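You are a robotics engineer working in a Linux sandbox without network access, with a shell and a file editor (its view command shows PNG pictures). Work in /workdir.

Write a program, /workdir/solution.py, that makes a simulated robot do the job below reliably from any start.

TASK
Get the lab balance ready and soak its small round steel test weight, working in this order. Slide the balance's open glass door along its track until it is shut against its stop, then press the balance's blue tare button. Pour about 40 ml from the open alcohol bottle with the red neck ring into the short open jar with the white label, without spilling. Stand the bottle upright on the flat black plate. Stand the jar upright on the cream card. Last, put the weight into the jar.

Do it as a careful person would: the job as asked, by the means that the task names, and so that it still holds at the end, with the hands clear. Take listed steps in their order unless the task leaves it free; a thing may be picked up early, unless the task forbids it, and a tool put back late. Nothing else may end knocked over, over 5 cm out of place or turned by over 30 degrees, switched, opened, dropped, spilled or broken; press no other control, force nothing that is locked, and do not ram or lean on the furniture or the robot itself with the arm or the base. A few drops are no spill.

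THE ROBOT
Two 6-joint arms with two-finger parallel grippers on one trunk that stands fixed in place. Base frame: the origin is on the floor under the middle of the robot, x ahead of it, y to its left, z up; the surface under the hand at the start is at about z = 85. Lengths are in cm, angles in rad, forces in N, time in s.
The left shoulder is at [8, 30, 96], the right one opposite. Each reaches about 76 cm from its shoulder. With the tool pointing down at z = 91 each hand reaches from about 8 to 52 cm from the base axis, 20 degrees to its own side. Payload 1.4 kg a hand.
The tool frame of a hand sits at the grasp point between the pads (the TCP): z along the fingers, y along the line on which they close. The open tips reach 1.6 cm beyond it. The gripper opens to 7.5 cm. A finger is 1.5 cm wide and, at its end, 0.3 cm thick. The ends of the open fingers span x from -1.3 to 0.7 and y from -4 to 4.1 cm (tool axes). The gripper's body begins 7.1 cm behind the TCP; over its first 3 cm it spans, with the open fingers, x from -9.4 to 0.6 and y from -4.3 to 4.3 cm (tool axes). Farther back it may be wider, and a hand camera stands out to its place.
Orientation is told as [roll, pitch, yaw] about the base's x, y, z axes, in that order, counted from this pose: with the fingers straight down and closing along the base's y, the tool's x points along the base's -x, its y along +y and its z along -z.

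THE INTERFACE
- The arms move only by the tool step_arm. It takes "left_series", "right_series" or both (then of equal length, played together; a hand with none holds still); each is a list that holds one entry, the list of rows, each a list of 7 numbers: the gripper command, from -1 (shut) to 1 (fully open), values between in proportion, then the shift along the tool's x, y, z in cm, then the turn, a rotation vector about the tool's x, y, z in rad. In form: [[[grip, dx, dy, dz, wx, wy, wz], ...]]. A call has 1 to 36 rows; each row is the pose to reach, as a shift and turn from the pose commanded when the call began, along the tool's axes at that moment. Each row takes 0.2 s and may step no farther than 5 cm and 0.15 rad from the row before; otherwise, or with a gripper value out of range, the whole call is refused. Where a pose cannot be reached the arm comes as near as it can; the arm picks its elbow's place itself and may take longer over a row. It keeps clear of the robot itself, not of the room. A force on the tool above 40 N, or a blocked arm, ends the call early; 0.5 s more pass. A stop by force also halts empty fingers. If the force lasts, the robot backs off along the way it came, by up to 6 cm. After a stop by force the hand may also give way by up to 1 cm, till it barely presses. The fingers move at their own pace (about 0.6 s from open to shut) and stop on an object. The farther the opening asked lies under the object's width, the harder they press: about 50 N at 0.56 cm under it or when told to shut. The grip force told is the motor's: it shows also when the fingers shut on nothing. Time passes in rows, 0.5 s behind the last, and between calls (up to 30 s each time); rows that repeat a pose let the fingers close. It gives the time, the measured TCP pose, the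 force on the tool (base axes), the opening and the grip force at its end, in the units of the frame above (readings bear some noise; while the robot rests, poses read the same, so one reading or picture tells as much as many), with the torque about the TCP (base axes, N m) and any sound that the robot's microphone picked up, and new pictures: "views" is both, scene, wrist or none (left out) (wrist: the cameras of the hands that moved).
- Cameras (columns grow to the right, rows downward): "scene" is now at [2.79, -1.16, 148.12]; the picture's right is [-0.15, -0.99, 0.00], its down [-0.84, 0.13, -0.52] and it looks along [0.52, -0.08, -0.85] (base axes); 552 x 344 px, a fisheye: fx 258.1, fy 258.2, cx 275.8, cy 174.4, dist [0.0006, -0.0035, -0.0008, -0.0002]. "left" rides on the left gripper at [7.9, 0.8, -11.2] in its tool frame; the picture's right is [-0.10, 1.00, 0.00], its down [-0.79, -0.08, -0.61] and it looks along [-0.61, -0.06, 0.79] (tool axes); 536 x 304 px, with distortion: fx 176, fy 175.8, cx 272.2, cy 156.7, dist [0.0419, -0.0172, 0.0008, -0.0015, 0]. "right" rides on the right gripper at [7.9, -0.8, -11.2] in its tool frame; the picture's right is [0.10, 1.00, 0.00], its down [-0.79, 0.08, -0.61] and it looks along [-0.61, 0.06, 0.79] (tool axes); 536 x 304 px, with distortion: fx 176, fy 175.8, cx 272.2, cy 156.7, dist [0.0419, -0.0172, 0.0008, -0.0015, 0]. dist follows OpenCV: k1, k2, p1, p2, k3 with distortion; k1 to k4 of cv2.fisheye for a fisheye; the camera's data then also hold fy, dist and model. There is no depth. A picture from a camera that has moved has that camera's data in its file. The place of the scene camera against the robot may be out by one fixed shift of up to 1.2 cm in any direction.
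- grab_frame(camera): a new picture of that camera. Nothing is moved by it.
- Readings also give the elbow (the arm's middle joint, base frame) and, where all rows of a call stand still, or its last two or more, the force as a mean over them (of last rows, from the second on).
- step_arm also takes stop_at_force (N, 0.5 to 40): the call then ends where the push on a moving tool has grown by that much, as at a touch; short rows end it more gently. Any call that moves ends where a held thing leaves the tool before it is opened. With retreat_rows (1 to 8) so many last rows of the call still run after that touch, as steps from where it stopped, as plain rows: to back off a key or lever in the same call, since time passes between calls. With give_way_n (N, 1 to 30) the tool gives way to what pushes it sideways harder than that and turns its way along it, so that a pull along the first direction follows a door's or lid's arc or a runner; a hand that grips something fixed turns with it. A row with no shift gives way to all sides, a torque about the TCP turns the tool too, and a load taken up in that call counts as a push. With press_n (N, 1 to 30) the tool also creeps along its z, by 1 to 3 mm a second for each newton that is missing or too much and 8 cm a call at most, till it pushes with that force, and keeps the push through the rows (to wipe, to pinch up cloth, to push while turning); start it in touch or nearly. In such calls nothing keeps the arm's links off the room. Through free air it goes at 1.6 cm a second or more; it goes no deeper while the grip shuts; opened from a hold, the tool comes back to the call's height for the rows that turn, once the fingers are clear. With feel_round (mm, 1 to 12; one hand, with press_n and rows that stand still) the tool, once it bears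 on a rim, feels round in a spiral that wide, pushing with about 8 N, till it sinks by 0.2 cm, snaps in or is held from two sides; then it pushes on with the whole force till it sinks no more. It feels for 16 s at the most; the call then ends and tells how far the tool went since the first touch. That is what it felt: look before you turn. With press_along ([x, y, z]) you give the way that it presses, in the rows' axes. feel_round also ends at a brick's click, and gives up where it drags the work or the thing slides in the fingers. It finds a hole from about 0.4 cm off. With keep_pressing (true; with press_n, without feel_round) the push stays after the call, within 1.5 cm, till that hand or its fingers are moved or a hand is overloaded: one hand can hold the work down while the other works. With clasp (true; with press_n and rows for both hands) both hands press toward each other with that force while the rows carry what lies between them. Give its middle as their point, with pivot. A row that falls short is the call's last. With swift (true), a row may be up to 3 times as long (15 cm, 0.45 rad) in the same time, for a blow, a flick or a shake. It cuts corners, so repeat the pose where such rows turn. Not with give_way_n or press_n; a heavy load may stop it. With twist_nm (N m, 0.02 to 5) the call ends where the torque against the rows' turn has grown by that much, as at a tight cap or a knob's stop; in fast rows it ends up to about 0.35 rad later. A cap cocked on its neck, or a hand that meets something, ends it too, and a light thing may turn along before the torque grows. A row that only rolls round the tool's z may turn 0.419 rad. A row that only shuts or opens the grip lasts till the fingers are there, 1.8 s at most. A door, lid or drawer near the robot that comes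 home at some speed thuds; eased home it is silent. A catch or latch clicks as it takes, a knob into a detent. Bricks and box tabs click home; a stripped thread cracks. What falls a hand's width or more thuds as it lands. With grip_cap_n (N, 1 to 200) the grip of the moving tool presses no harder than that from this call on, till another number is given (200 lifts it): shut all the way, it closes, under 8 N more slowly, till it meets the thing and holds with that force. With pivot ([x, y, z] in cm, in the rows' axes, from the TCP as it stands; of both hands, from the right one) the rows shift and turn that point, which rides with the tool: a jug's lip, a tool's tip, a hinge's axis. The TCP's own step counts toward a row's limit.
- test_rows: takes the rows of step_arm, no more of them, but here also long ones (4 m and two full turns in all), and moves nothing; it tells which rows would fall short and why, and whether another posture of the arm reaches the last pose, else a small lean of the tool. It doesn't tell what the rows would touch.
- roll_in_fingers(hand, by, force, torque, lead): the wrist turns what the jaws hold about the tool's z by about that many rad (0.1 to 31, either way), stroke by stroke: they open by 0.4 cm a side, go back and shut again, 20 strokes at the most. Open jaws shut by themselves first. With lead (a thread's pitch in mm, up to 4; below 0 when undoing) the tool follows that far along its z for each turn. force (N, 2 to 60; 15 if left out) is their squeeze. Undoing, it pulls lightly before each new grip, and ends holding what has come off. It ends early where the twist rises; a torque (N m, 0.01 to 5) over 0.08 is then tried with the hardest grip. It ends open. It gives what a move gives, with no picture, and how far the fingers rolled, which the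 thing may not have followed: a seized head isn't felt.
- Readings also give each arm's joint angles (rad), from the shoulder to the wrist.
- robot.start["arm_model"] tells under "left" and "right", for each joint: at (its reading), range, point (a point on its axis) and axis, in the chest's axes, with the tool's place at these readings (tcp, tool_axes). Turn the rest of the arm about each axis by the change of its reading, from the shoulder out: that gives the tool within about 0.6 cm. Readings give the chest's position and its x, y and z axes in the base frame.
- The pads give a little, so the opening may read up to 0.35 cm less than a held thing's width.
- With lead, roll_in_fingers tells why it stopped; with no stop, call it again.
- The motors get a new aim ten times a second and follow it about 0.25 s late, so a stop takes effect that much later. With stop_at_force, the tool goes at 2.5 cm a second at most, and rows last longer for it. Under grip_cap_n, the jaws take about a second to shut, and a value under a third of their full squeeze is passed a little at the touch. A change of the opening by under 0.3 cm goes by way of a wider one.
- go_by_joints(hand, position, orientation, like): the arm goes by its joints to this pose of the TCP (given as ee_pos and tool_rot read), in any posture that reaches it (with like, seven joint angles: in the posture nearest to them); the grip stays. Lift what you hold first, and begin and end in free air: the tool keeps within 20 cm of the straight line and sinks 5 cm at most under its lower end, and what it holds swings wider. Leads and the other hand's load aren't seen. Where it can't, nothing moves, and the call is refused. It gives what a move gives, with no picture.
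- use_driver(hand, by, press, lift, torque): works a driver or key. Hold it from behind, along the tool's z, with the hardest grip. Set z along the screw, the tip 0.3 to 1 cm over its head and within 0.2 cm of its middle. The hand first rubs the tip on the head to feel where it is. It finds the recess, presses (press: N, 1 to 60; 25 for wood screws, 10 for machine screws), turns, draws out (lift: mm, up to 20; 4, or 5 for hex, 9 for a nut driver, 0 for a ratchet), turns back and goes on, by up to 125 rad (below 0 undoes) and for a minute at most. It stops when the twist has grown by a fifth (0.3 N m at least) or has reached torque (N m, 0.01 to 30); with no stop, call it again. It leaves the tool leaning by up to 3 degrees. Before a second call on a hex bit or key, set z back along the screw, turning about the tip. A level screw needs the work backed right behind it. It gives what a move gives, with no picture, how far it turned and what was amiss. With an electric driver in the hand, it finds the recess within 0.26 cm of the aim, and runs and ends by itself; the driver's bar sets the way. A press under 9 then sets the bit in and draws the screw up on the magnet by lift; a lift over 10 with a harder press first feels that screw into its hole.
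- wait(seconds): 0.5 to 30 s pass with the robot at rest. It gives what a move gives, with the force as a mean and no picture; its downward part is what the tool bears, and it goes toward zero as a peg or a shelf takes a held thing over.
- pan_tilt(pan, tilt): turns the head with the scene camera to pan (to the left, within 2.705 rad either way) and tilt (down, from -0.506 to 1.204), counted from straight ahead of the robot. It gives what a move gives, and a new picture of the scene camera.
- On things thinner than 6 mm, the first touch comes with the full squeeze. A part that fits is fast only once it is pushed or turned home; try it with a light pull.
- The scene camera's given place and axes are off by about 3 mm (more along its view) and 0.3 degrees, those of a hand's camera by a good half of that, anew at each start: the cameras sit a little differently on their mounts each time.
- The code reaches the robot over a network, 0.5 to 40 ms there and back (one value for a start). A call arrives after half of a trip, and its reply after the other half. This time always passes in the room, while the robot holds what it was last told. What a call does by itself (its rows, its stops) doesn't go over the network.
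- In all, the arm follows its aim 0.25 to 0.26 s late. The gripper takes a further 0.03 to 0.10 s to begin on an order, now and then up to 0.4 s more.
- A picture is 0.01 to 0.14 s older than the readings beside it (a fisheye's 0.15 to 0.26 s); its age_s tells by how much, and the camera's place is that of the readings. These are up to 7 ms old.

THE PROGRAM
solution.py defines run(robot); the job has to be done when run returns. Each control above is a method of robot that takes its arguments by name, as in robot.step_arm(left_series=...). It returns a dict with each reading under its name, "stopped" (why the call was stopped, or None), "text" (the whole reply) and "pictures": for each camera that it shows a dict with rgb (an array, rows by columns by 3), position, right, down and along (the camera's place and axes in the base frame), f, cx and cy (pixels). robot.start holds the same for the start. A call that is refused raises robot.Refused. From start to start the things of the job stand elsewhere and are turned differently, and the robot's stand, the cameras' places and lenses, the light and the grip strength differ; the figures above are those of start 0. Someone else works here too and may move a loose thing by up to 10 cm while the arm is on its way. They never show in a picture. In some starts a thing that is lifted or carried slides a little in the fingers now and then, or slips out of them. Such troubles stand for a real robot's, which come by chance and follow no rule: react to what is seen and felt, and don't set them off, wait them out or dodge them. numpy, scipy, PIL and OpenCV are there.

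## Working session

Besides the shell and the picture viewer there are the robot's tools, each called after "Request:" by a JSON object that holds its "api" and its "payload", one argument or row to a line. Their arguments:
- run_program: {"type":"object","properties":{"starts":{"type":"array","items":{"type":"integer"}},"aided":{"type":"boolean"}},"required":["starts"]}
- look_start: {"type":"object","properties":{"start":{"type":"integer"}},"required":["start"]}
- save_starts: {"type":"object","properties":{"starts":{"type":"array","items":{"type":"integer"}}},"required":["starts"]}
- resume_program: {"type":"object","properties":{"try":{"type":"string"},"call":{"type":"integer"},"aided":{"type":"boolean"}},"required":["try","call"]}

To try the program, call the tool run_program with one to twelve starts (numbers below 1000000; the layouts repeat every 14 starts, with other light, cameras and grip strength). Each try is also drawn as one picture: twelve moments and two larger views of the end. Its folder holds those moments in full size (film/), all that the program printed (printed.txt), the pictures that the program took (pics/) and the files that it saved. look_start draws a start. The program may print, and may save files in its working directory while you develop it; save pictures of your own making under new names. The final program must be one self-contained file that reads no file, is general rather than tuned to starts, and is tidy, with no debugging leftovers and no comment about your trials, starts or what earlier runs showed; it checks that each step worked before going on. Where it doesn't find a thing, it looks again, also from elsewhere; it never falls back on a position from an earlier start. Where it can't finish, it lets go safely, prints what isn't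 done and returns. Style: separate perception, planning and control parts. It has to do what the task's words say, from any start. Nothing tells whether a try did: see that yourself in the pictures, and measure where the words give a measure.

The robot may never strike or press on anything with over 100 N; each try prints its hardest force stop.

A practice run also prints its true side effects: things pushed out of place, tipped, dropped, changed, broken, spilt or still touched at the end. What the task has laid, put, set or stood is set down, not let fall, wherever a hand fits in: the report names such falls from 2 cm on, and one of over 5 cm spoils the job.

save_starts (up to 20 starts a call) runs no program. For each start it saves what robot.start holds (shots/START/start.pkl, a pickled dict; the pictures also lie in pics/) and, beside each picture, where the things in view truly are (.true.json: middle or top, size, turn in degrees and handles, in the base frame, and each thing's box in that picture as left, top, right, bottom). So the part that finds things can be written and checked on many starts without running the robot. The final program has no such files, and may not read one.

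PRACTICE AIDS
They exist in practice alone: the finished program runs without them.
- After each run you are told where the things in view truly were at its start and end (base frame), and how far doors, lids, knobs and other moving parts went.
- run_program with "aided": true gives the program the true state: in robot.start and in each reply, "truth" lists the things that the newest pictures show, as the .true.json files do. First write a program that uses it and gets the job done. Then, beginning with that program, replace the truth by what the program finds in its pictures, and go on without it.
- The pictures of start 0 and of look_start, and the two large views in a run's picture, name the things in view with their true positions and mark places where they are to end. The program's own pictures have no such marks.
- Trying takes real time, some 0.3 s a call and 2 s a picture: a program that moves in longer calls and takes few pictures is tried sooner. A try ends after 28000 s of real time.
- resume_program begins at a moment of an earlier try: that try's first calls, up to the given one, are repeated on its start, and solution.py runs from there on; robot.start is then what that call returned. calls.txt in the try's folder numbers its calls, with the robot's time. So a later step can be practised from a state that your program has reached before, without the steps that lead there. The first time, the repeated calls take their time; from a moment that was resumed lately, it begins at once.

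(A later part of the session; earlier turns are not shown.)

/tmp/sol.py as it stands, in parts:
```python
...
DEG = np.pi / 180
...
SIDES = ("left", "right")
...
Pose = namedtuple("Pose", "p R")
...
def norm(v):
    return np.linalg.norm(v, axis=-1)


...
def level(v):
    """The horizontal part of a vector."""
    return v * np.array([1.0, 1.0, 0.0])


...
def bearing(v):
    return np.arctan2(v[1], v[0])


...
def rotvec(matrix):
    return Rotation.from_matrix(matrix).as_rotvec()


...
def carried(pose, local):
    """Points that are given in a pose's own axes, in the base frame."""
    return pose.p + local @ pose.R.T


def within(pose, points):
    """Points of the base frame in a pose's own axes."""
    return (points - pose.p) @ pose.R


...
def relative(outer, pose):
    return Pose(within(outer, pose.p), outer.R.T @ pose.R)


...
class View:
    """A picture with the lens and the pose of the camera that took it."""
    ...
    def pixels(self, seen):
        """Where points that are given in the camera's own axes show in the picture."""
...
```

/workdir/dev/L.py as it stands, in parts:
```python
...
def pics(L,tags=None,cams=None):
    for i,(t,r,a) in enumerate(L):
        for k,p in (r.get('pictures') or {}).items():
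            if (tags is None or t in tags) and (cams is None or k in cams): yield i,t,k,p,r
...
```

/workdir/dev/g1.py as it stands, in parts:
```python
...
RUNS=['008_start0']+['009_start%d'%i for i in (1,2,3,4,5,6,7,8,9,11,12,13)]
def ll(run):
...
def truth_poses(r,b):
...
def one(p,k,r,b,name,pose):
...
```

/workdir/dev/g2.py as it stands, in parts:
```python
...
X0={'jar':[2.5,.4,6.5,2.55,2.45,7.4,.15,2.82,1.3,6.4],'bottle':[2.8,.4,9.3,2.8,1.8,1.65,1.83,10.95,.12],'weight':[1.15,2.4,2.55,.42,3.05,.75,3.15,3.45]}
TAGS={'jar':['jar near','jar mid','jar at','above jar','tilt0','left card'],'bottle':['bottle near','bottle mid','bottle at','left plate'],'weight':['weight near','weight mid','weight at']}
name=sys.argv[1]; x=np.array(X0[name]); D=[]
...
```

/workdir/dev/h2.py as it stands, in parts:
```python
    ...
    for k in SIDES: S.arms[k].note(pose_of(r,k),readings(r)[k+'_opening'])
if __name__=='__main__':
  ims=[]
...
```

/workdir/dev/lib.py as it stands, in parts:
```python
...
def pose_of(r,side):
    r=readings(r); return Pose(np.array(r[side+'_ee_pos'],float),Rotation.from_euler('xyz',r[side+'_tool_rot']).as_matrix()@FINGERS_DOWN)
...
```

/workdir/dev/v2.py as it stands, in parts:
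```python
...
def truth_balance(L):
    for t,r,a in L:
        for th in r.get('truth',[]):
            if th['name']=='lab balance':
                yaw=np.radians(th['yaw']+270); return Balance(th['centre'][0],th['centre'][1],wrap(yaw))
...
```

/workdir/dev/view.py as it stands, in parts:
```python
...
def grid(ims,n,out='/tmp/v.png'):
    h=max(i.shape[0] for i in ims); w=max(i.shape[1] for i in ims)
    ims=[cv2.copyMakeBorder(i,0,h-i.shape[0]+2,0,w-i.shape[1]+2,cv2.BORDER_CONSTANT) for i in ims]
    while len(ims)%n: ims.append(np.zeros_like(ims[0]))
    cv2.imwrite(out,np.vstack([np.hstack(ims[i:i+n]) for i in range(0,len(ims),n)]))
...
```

View /tmp/v.png

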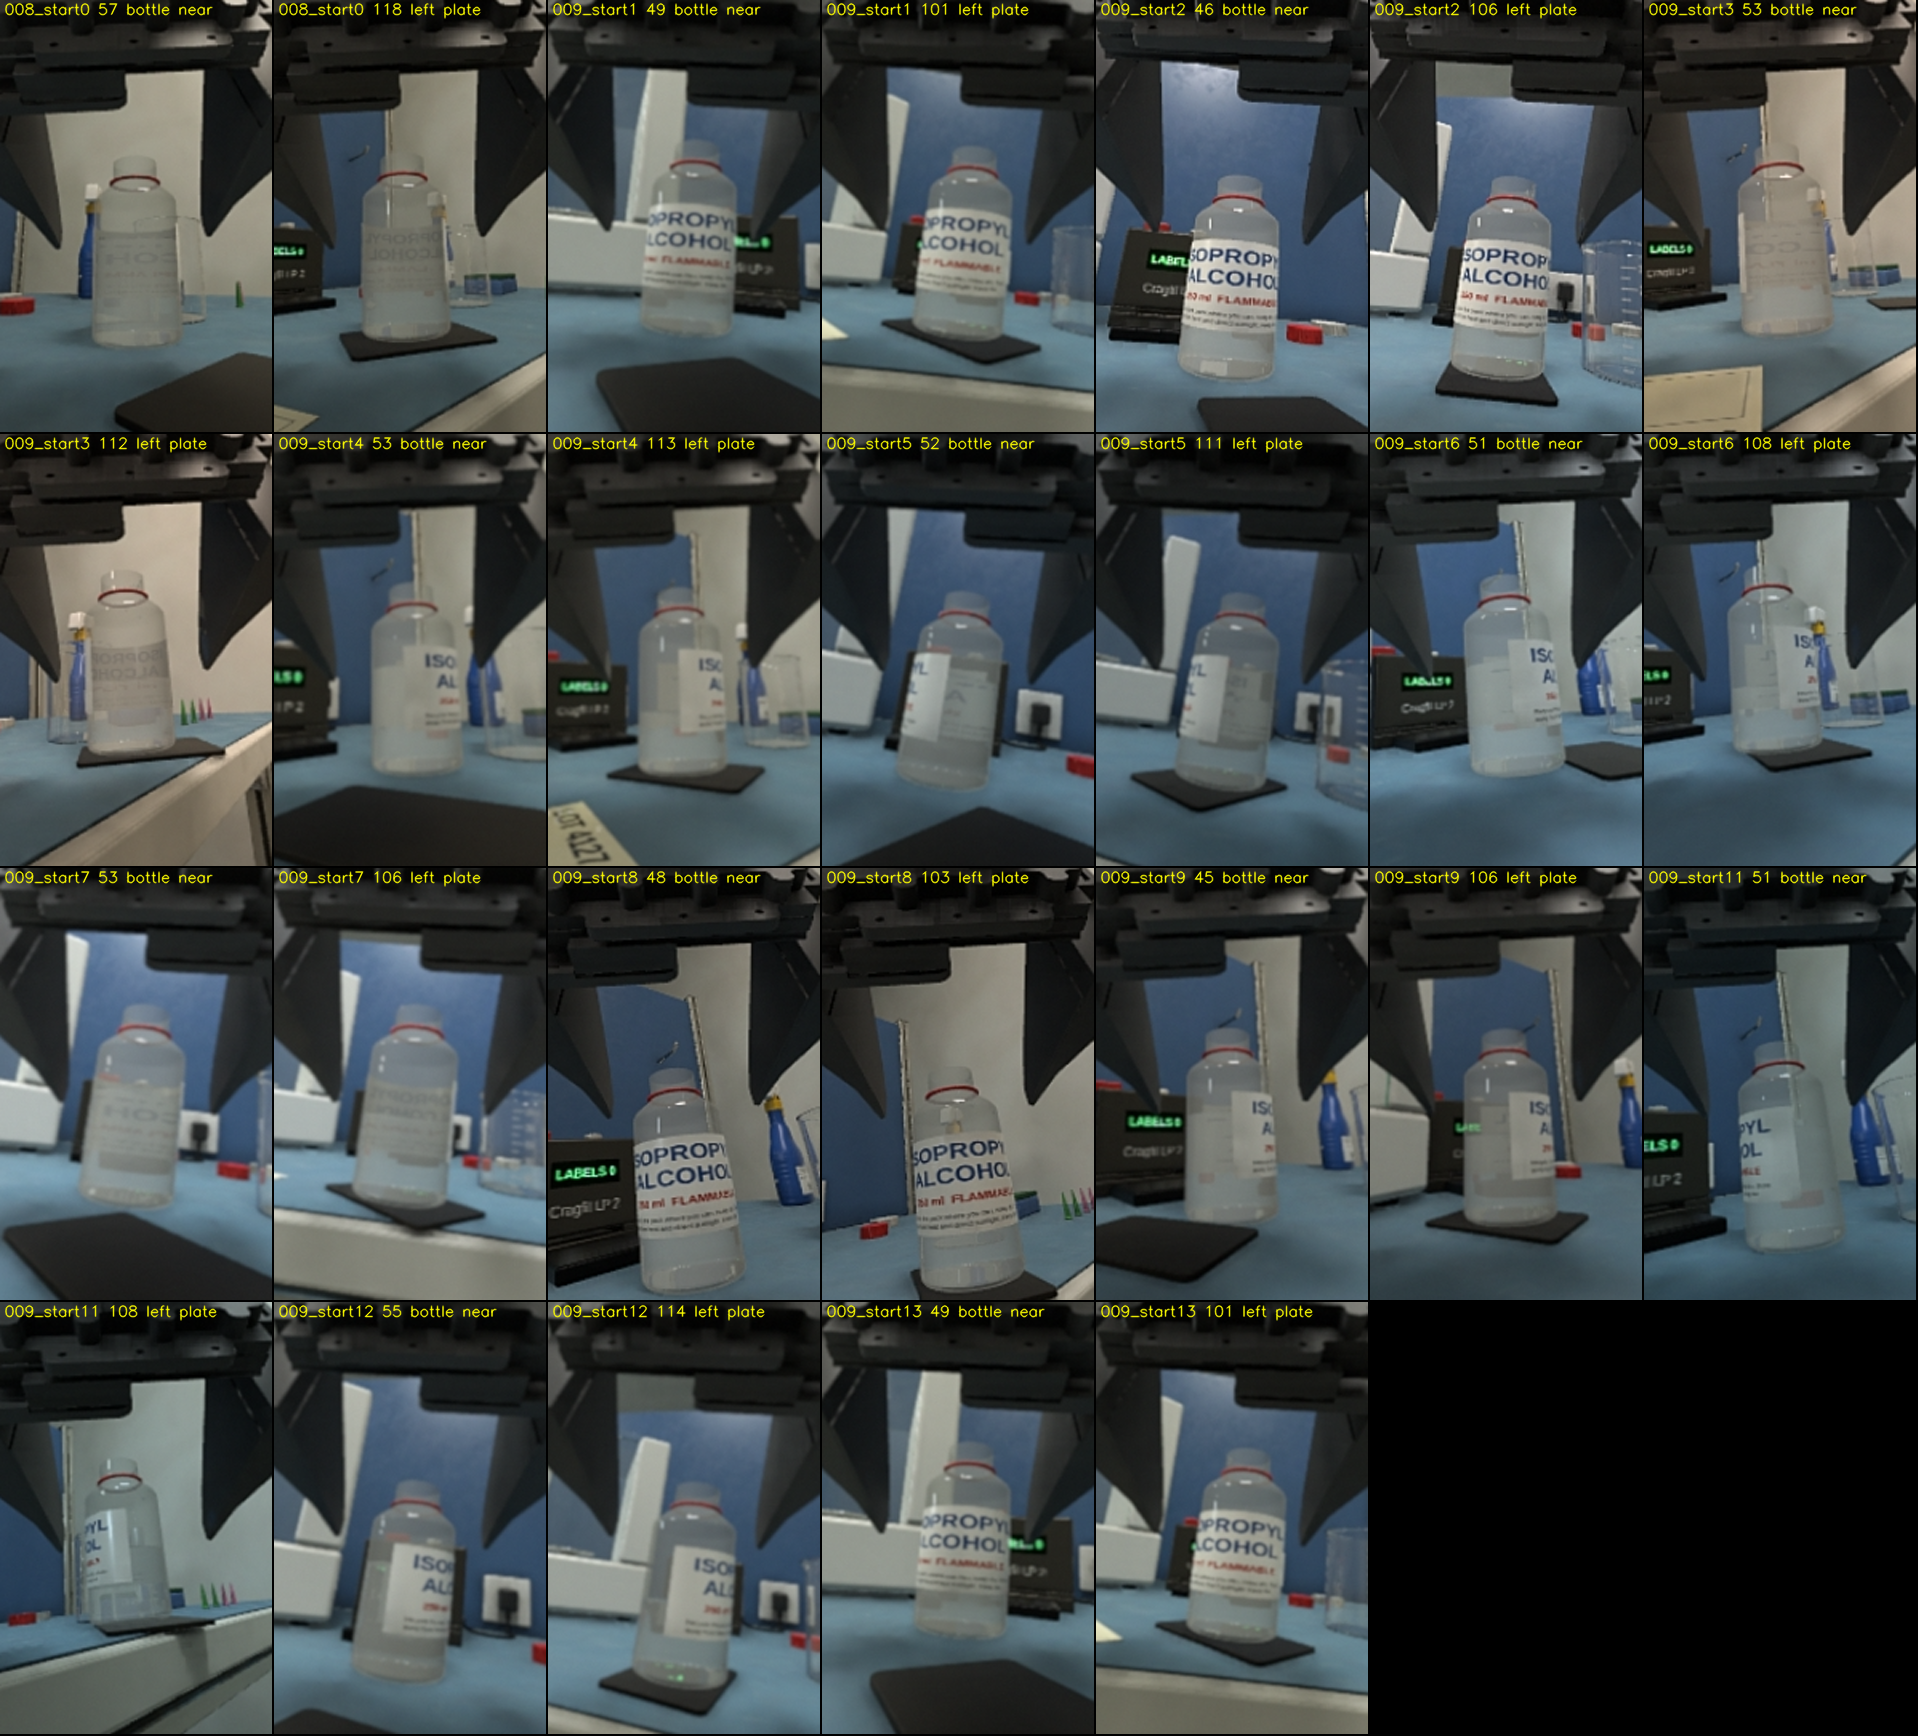

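```bash
cd /workdir/dev; cat > h5.py <<'EOF'
from h2 import *
def unwrap(view,cam,pose,r,top,label=''):
    e=within(pose,cam.p); a0=bearing(e); half=np.arccos(r/norm(level(e)))*.95
    A,Z=np.meshgrid(a0+np.linspace(-half,half,130),np.arange(top,-.01,-.025))
    px=view.pixels(within(cam,carried(pose,np.stack([r*np.cos(A),r*np.sin(A),Z],-1))))
    im=cv2.remap(np.float32(view.rgb[...,::-1]),np.float32(px),None,cv2.INTER_CUBIC)
    im=np.uint8(np.clip(128+3.0*(im-cv2.GaussianBlur(im,(0,0),40)),0,255))
    for z in range(int(top)+1):
        y=int((top-z)/.025); cv2.line(im,(0,y),(8,y),(0,255,255),1); cv2.putText(im,str(z),(9,y+4),0,.35,(0,255,255),1)
    cv2.putText(im,label,(30,12),0,.45,(0,255,0),1); return im
if __name__=='__main__':
  ims=[]
  for run in RUNS:
    L=ll(run); b=truth_balance(L)
    for i,t,k,p,r in pics(L,['bottle mid','bottle at'],SIDES):
        T=truth_poses(r,b)
        v,cam,m,hidden=one(p,k,r,b,'bottle',T['bottle'])
        ims.append(unwrap(v,cam,m.pose,3.0,9,run[9:]+' q%.2f'%m.quality))
  grid(ims,13)
EOF
python3 h5.py
```

```text
(no output)
```

View /tmp/v.png

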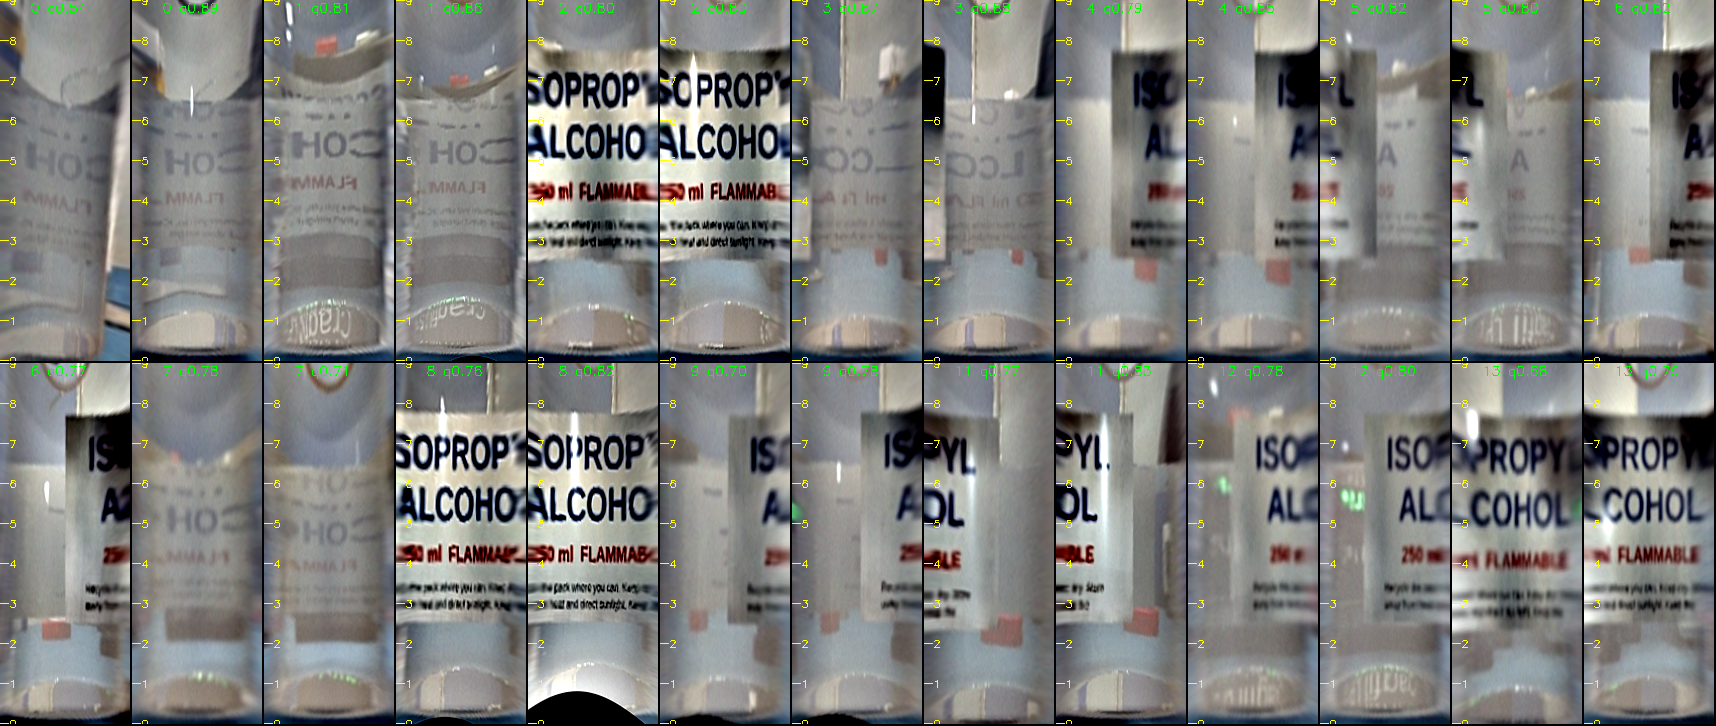

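```bash
cd /workdir/dev; cat > h6.py <<'EOF'
from h5 import *
ims=[];jm=[]
for run in RUNS:
    L=ll(run); b=truth_balance(L)
    tl=[th['tilt'] for i,t,k,p,r in pics(L,['tilt84','hold0','hold1','hold']) for th in r['truth'] if th['name']=='alcohol bottle']
    print(run,tl)
    for i,t,k,p,r in pics(L,['released plate'],SIDES):
        th=[x for x in r['truth'] if x['name']=='alcohol bottle'][0]
        v,cam,m,hidden=one(p,k,r,b,'bottle',Pose(np.r_[th['centre'][:2],85.3],np.eye(3)))
        ims.append(unwrap(v,cam,m.pose,3.0,9,run[9:]+' t%s'%max(tl)))
    for i,t,k,p,r in pics(L,['jar at'],SIDES):
        T=truth_poses(r,b)
        v,cam,m,hidden=one(p,k,r,b,'jar',T['jar'])
        jm.append(unwrap(v,cam,m.pose,2.7,9,run[9:]+' q%.2f'%m.quality))
grid(ims+jm,13)
def vol(prof,tilt,n=120):
    z=np.linspace(prof[0,1],prof[-1,1],400); r=np.interp(z,prof[:,1],prof[:,0])
    h=prof[-1,1]*np.cos(tilt)-prof[-1,0]*np.sin(tilt)
    u=np.clip((z*np.cos(tilt)-h)/np.sin(tilt)/r,-1,1)
    return np.trapezoid(r*r*(np.arccos(u)-u*np.sqrt(1-u*u)),z)
for w in (.1,.15,.25):
    prof=np.array([(2.68-w,.3),(3.1-w,.5),(3.1-w,9.5),(2.66-w,10.05),(1.67-w,10.85),(1.67-w,12.8)])
    print(w,np.pi*(3.1-w)**2*6.2,[round(vol(prof,t*DEG)) for t in range(72,92,2)])
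EOF
python3 h6.py
```

```text
008_start0 [82, 82, 82, 82]
009_start1 [83, 83, 83, 83]
009_start2 [83, 83, 83, 83]
009_start3 [83, 83, 83, 83]
009_start4 [86, 86, 86, 86]
009_start5 [80, 80, 81, 81]
009_start6 [84, 85, 85, 85]
009_start7 [82, 82, 82, 82]
009_start8 [84, 84, 84, 84]
009_start9 [81, 81, 81, 81]
009_start11 [82, 82, 82, 82]
009_start12 [84, 84, 84, 84]
009_start13 [84, 84, 84, 84]
0.1 175.30087007031045 [190, 174, 158, 142, 126, 110, 94, 79, 64, 50]
0.15 169.5062024207641 [187, 172, 156, 140, 124, 109, 93, 78, 64, 50]
0.25 158.20903523845521 [180, 166, 152, 136, 121, 106, 91, 76, 62, 49]
```

View /tmp/v.png

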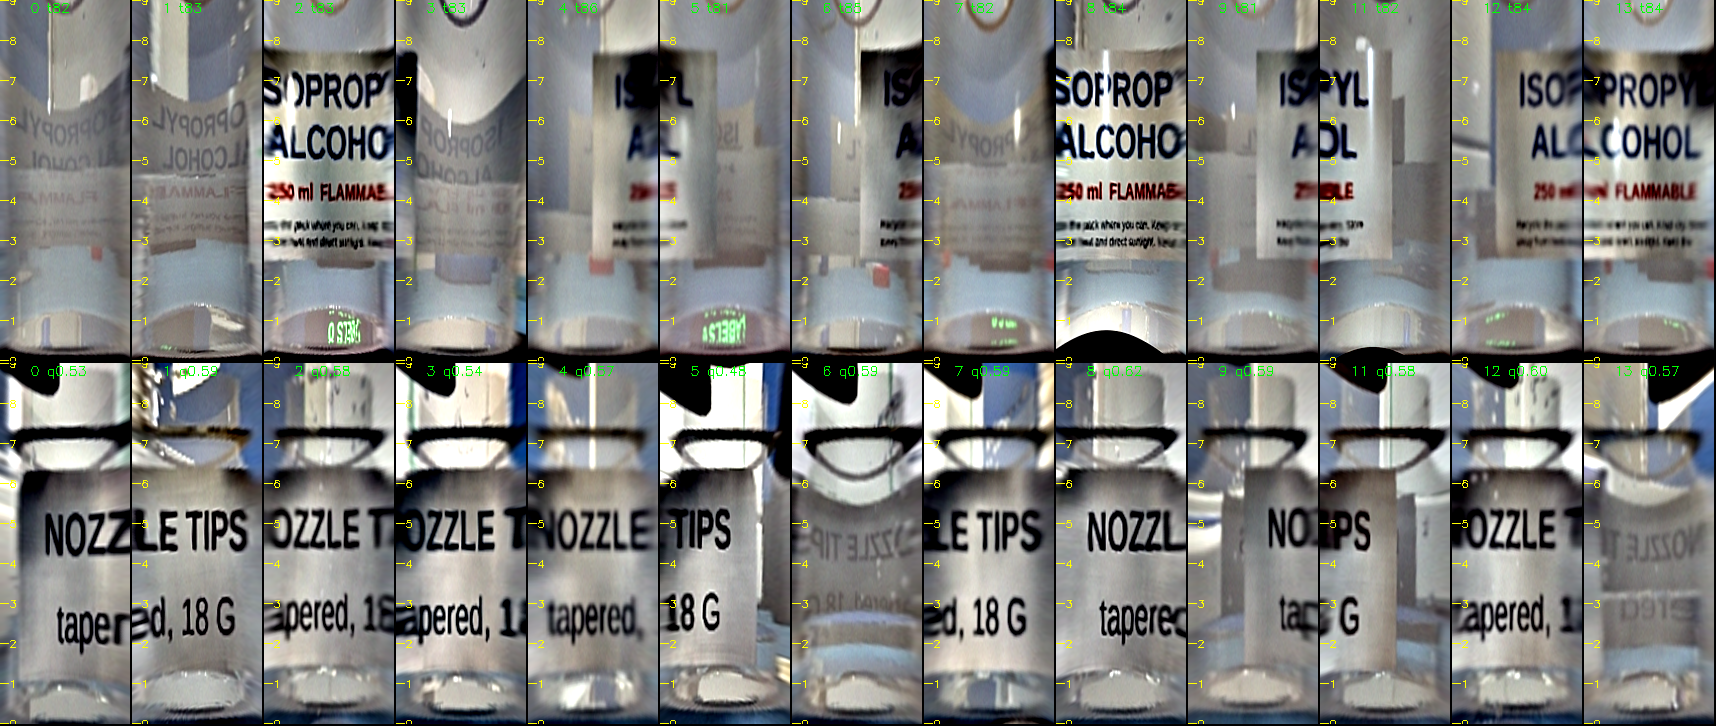

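```bash
cd /workdir
grep -h -E "^  press|^  push 3|^  gap" runs/009_start{1,2,3,4,13}/printed.txt | cut -c1-330; ls runs/009_start1; cd dev; cat > h7.py <<'EOF'
from h2 import *
L=ll(RUNS[3]); D=[]
for i,t,k,p,r in pics(L,None,['right']):
    rel=relative(pose_of(r,k),View(p).pose); D.append(np.r_[rel.p,rotvec(rel.R)/DEG])
D=np.array(D); print(D.std(0),abs(D-np.median(D,0)).max(0))
print(L[5][1]['text'][:1500])
EOF
python3 h7.py
```

```text
  push 3.0 [-0.29 -0.09  0.15] [ 0.28 -0.28 -0.45] -0.0 [-3.63  0.7  -0.9 ] [-0.02  0.04  0.  ]
  gap 0.0
  press 0.5 depth 0.44 off [-0.04  0.16  0.02] 7.19 {'name': 'lab balance tare button', 'centre': [67.4, 17.6, 91.0], 'handles': [[67.4, 17.6, 91.2]], 'moves': 'slides', 'axis': [0.19, -0.33, -0.93], 'now': 0.08, 'shut_open': [0.0, 0.2]}
  press 3.0 depth 0.36 off [-0.01  0.22  0.  ] 7.52 {'name': 'lab balance tare button', 'centre': [67.4, 17.6, 91.0], 'handles': [[67.4, 17.6, 91.2]], 'moves': 'slides', 'axis': [0.19, -0.33, -0.93], 'now': 0.08, 'shut_open': [0.0, 0.2]}
  push 3.0 [ 0.04  0.07 -0.34] [-0.23  0.68 -0.11] -0.0 [-3.94 -3.85  0.5 ] [-0.02  0.04  0.  ]
  gap 0.0
  press 0.5 depth -0.16 off [ 0.15  0.2  -0.06] 3.88 {'name': 'lab balance tare button', 'centre': [67.4, 12.6, 91.0], 'handles': [[67.4, 12.6, 91.1]], 'moves': 'slides', 'axis': [0.19, -0.33, -0.93], 'now': 0.14, 'shut_open': [0.0, 0.2]}
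  press 3.0 depth -0.2 off [ 0.15  0.22 -0.06] 5.52 {'name': 'lab balance tare button', 'centre': [67.4, 12.6, 91.0], 'handles': [[67.4, 12.6, 91.1]], 'moves': 'slides', 'axis': [0.19, -0.33, -0.93], 'now': 0.14, 'shut_open': [0.0, 0.2]}
  push 3.0 [-0.22  0.4  -0.05] [ 0.46  0.54 -0.57] -0.0 [-0.88  4.89 -0.8 ] [-0.02  0.04  0.  ]
  gap 0.39
  press 0.5 depth 0.13 off [-0.02  0.17  0.01] 4.05 {'name': 'lab balance tare button', 'centre': [62.4, 22.6, 91.1], 'handles': [[62.4, 22.6, 91.2]], 'moves': 'slides', 'axis': [0.19, -0.33, -0.93], 'now': 0.08, 'shut_open': [0.0, 0.2]}
  press 3.0 depth 0.08 off [-0.04  0.18  0.02] 6.13 {'name': 'lab balance tare button', 'centre': [62.4, 22.6, 91.0], 'handles': [[62.4, 22.6, 91.2]], 'moves': 'slides', 'axis': [0.19, -0.33, -0.93], 'now': 0.08, 'shut_open': [0.0, 0.2]}
  push 3.0 [ 0.32  0.29 -0.35] [0.34 1.14 1.6 ] -0.0 [-0.92  5.83 -4.8 ] [-0.02  0.04  0.  ]
  gap 0.73
  press 0.5 depth 0.21 off [ 0.05  0.09 -0.02] 5.42 {'name': 'lab balance tare button', 'centre': [67.4, 27.5, 90.9], 'handles': [[67.4, 27.6, 91.0]], 'moves': 'slides', 'axis': [0.19, -0.33, -0.93], 'now': 0.2, 'shut_open': [0.0, 0.2]}
  press 3.0 depth 0.07 off [ 0.03  0.14 -0.01] 6.59 {'name': 'lab balance tare button', 'centre': [67.4, 27.5, 90.9], 'handles': [[67.4, 27.6, 91.0]], 'moves': 'slides', 'axis': [0.19, -0.33, -0.93], 'now': 0.2, 'shut_open': [0.0, 0.2]}
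  push 3.0 [ 0.23  0.07 -0.21] [0.16 0.51 0.33] -0.0 [-2.5   3.16  0.4 ] [0.   0.07 0.  ]
  gap 0.13
  press 0.5 depth 1.3 off [ 0.19 -0.7  -0.08] 5.51 {'name': 'lab balance tare button', 'centre': [67.2, -35.2, 91.1], 'handles': [[67.2, -35.2, 91.2]], 'moves': 'slides', 'axis': [-0.1, -0.37, -0.93], 'now': -0.0, 'shut_open': [0.0, 0.2]}
  press 3.0 depth 1.02 off [ 0.23 -0.55 -0.09] 3.18 {'name': 'lab balance tare button', 'centre': [67.2, -35.2, 91.1], 'handles': [[67.2, -35.2, 91.2]], 'moves': 'slides', 'axis': [-0.1, -0.37, -0.93], 'now': 0.02, 'shut_open': [0.0, 0.2]}
calls.txt
film
film.png
log.pkl
pics
printed.txt
solution.py
[0. 0. 0. 0. 0. 0.] [0. 0. 0. 0. 0. 0.]
taken
```

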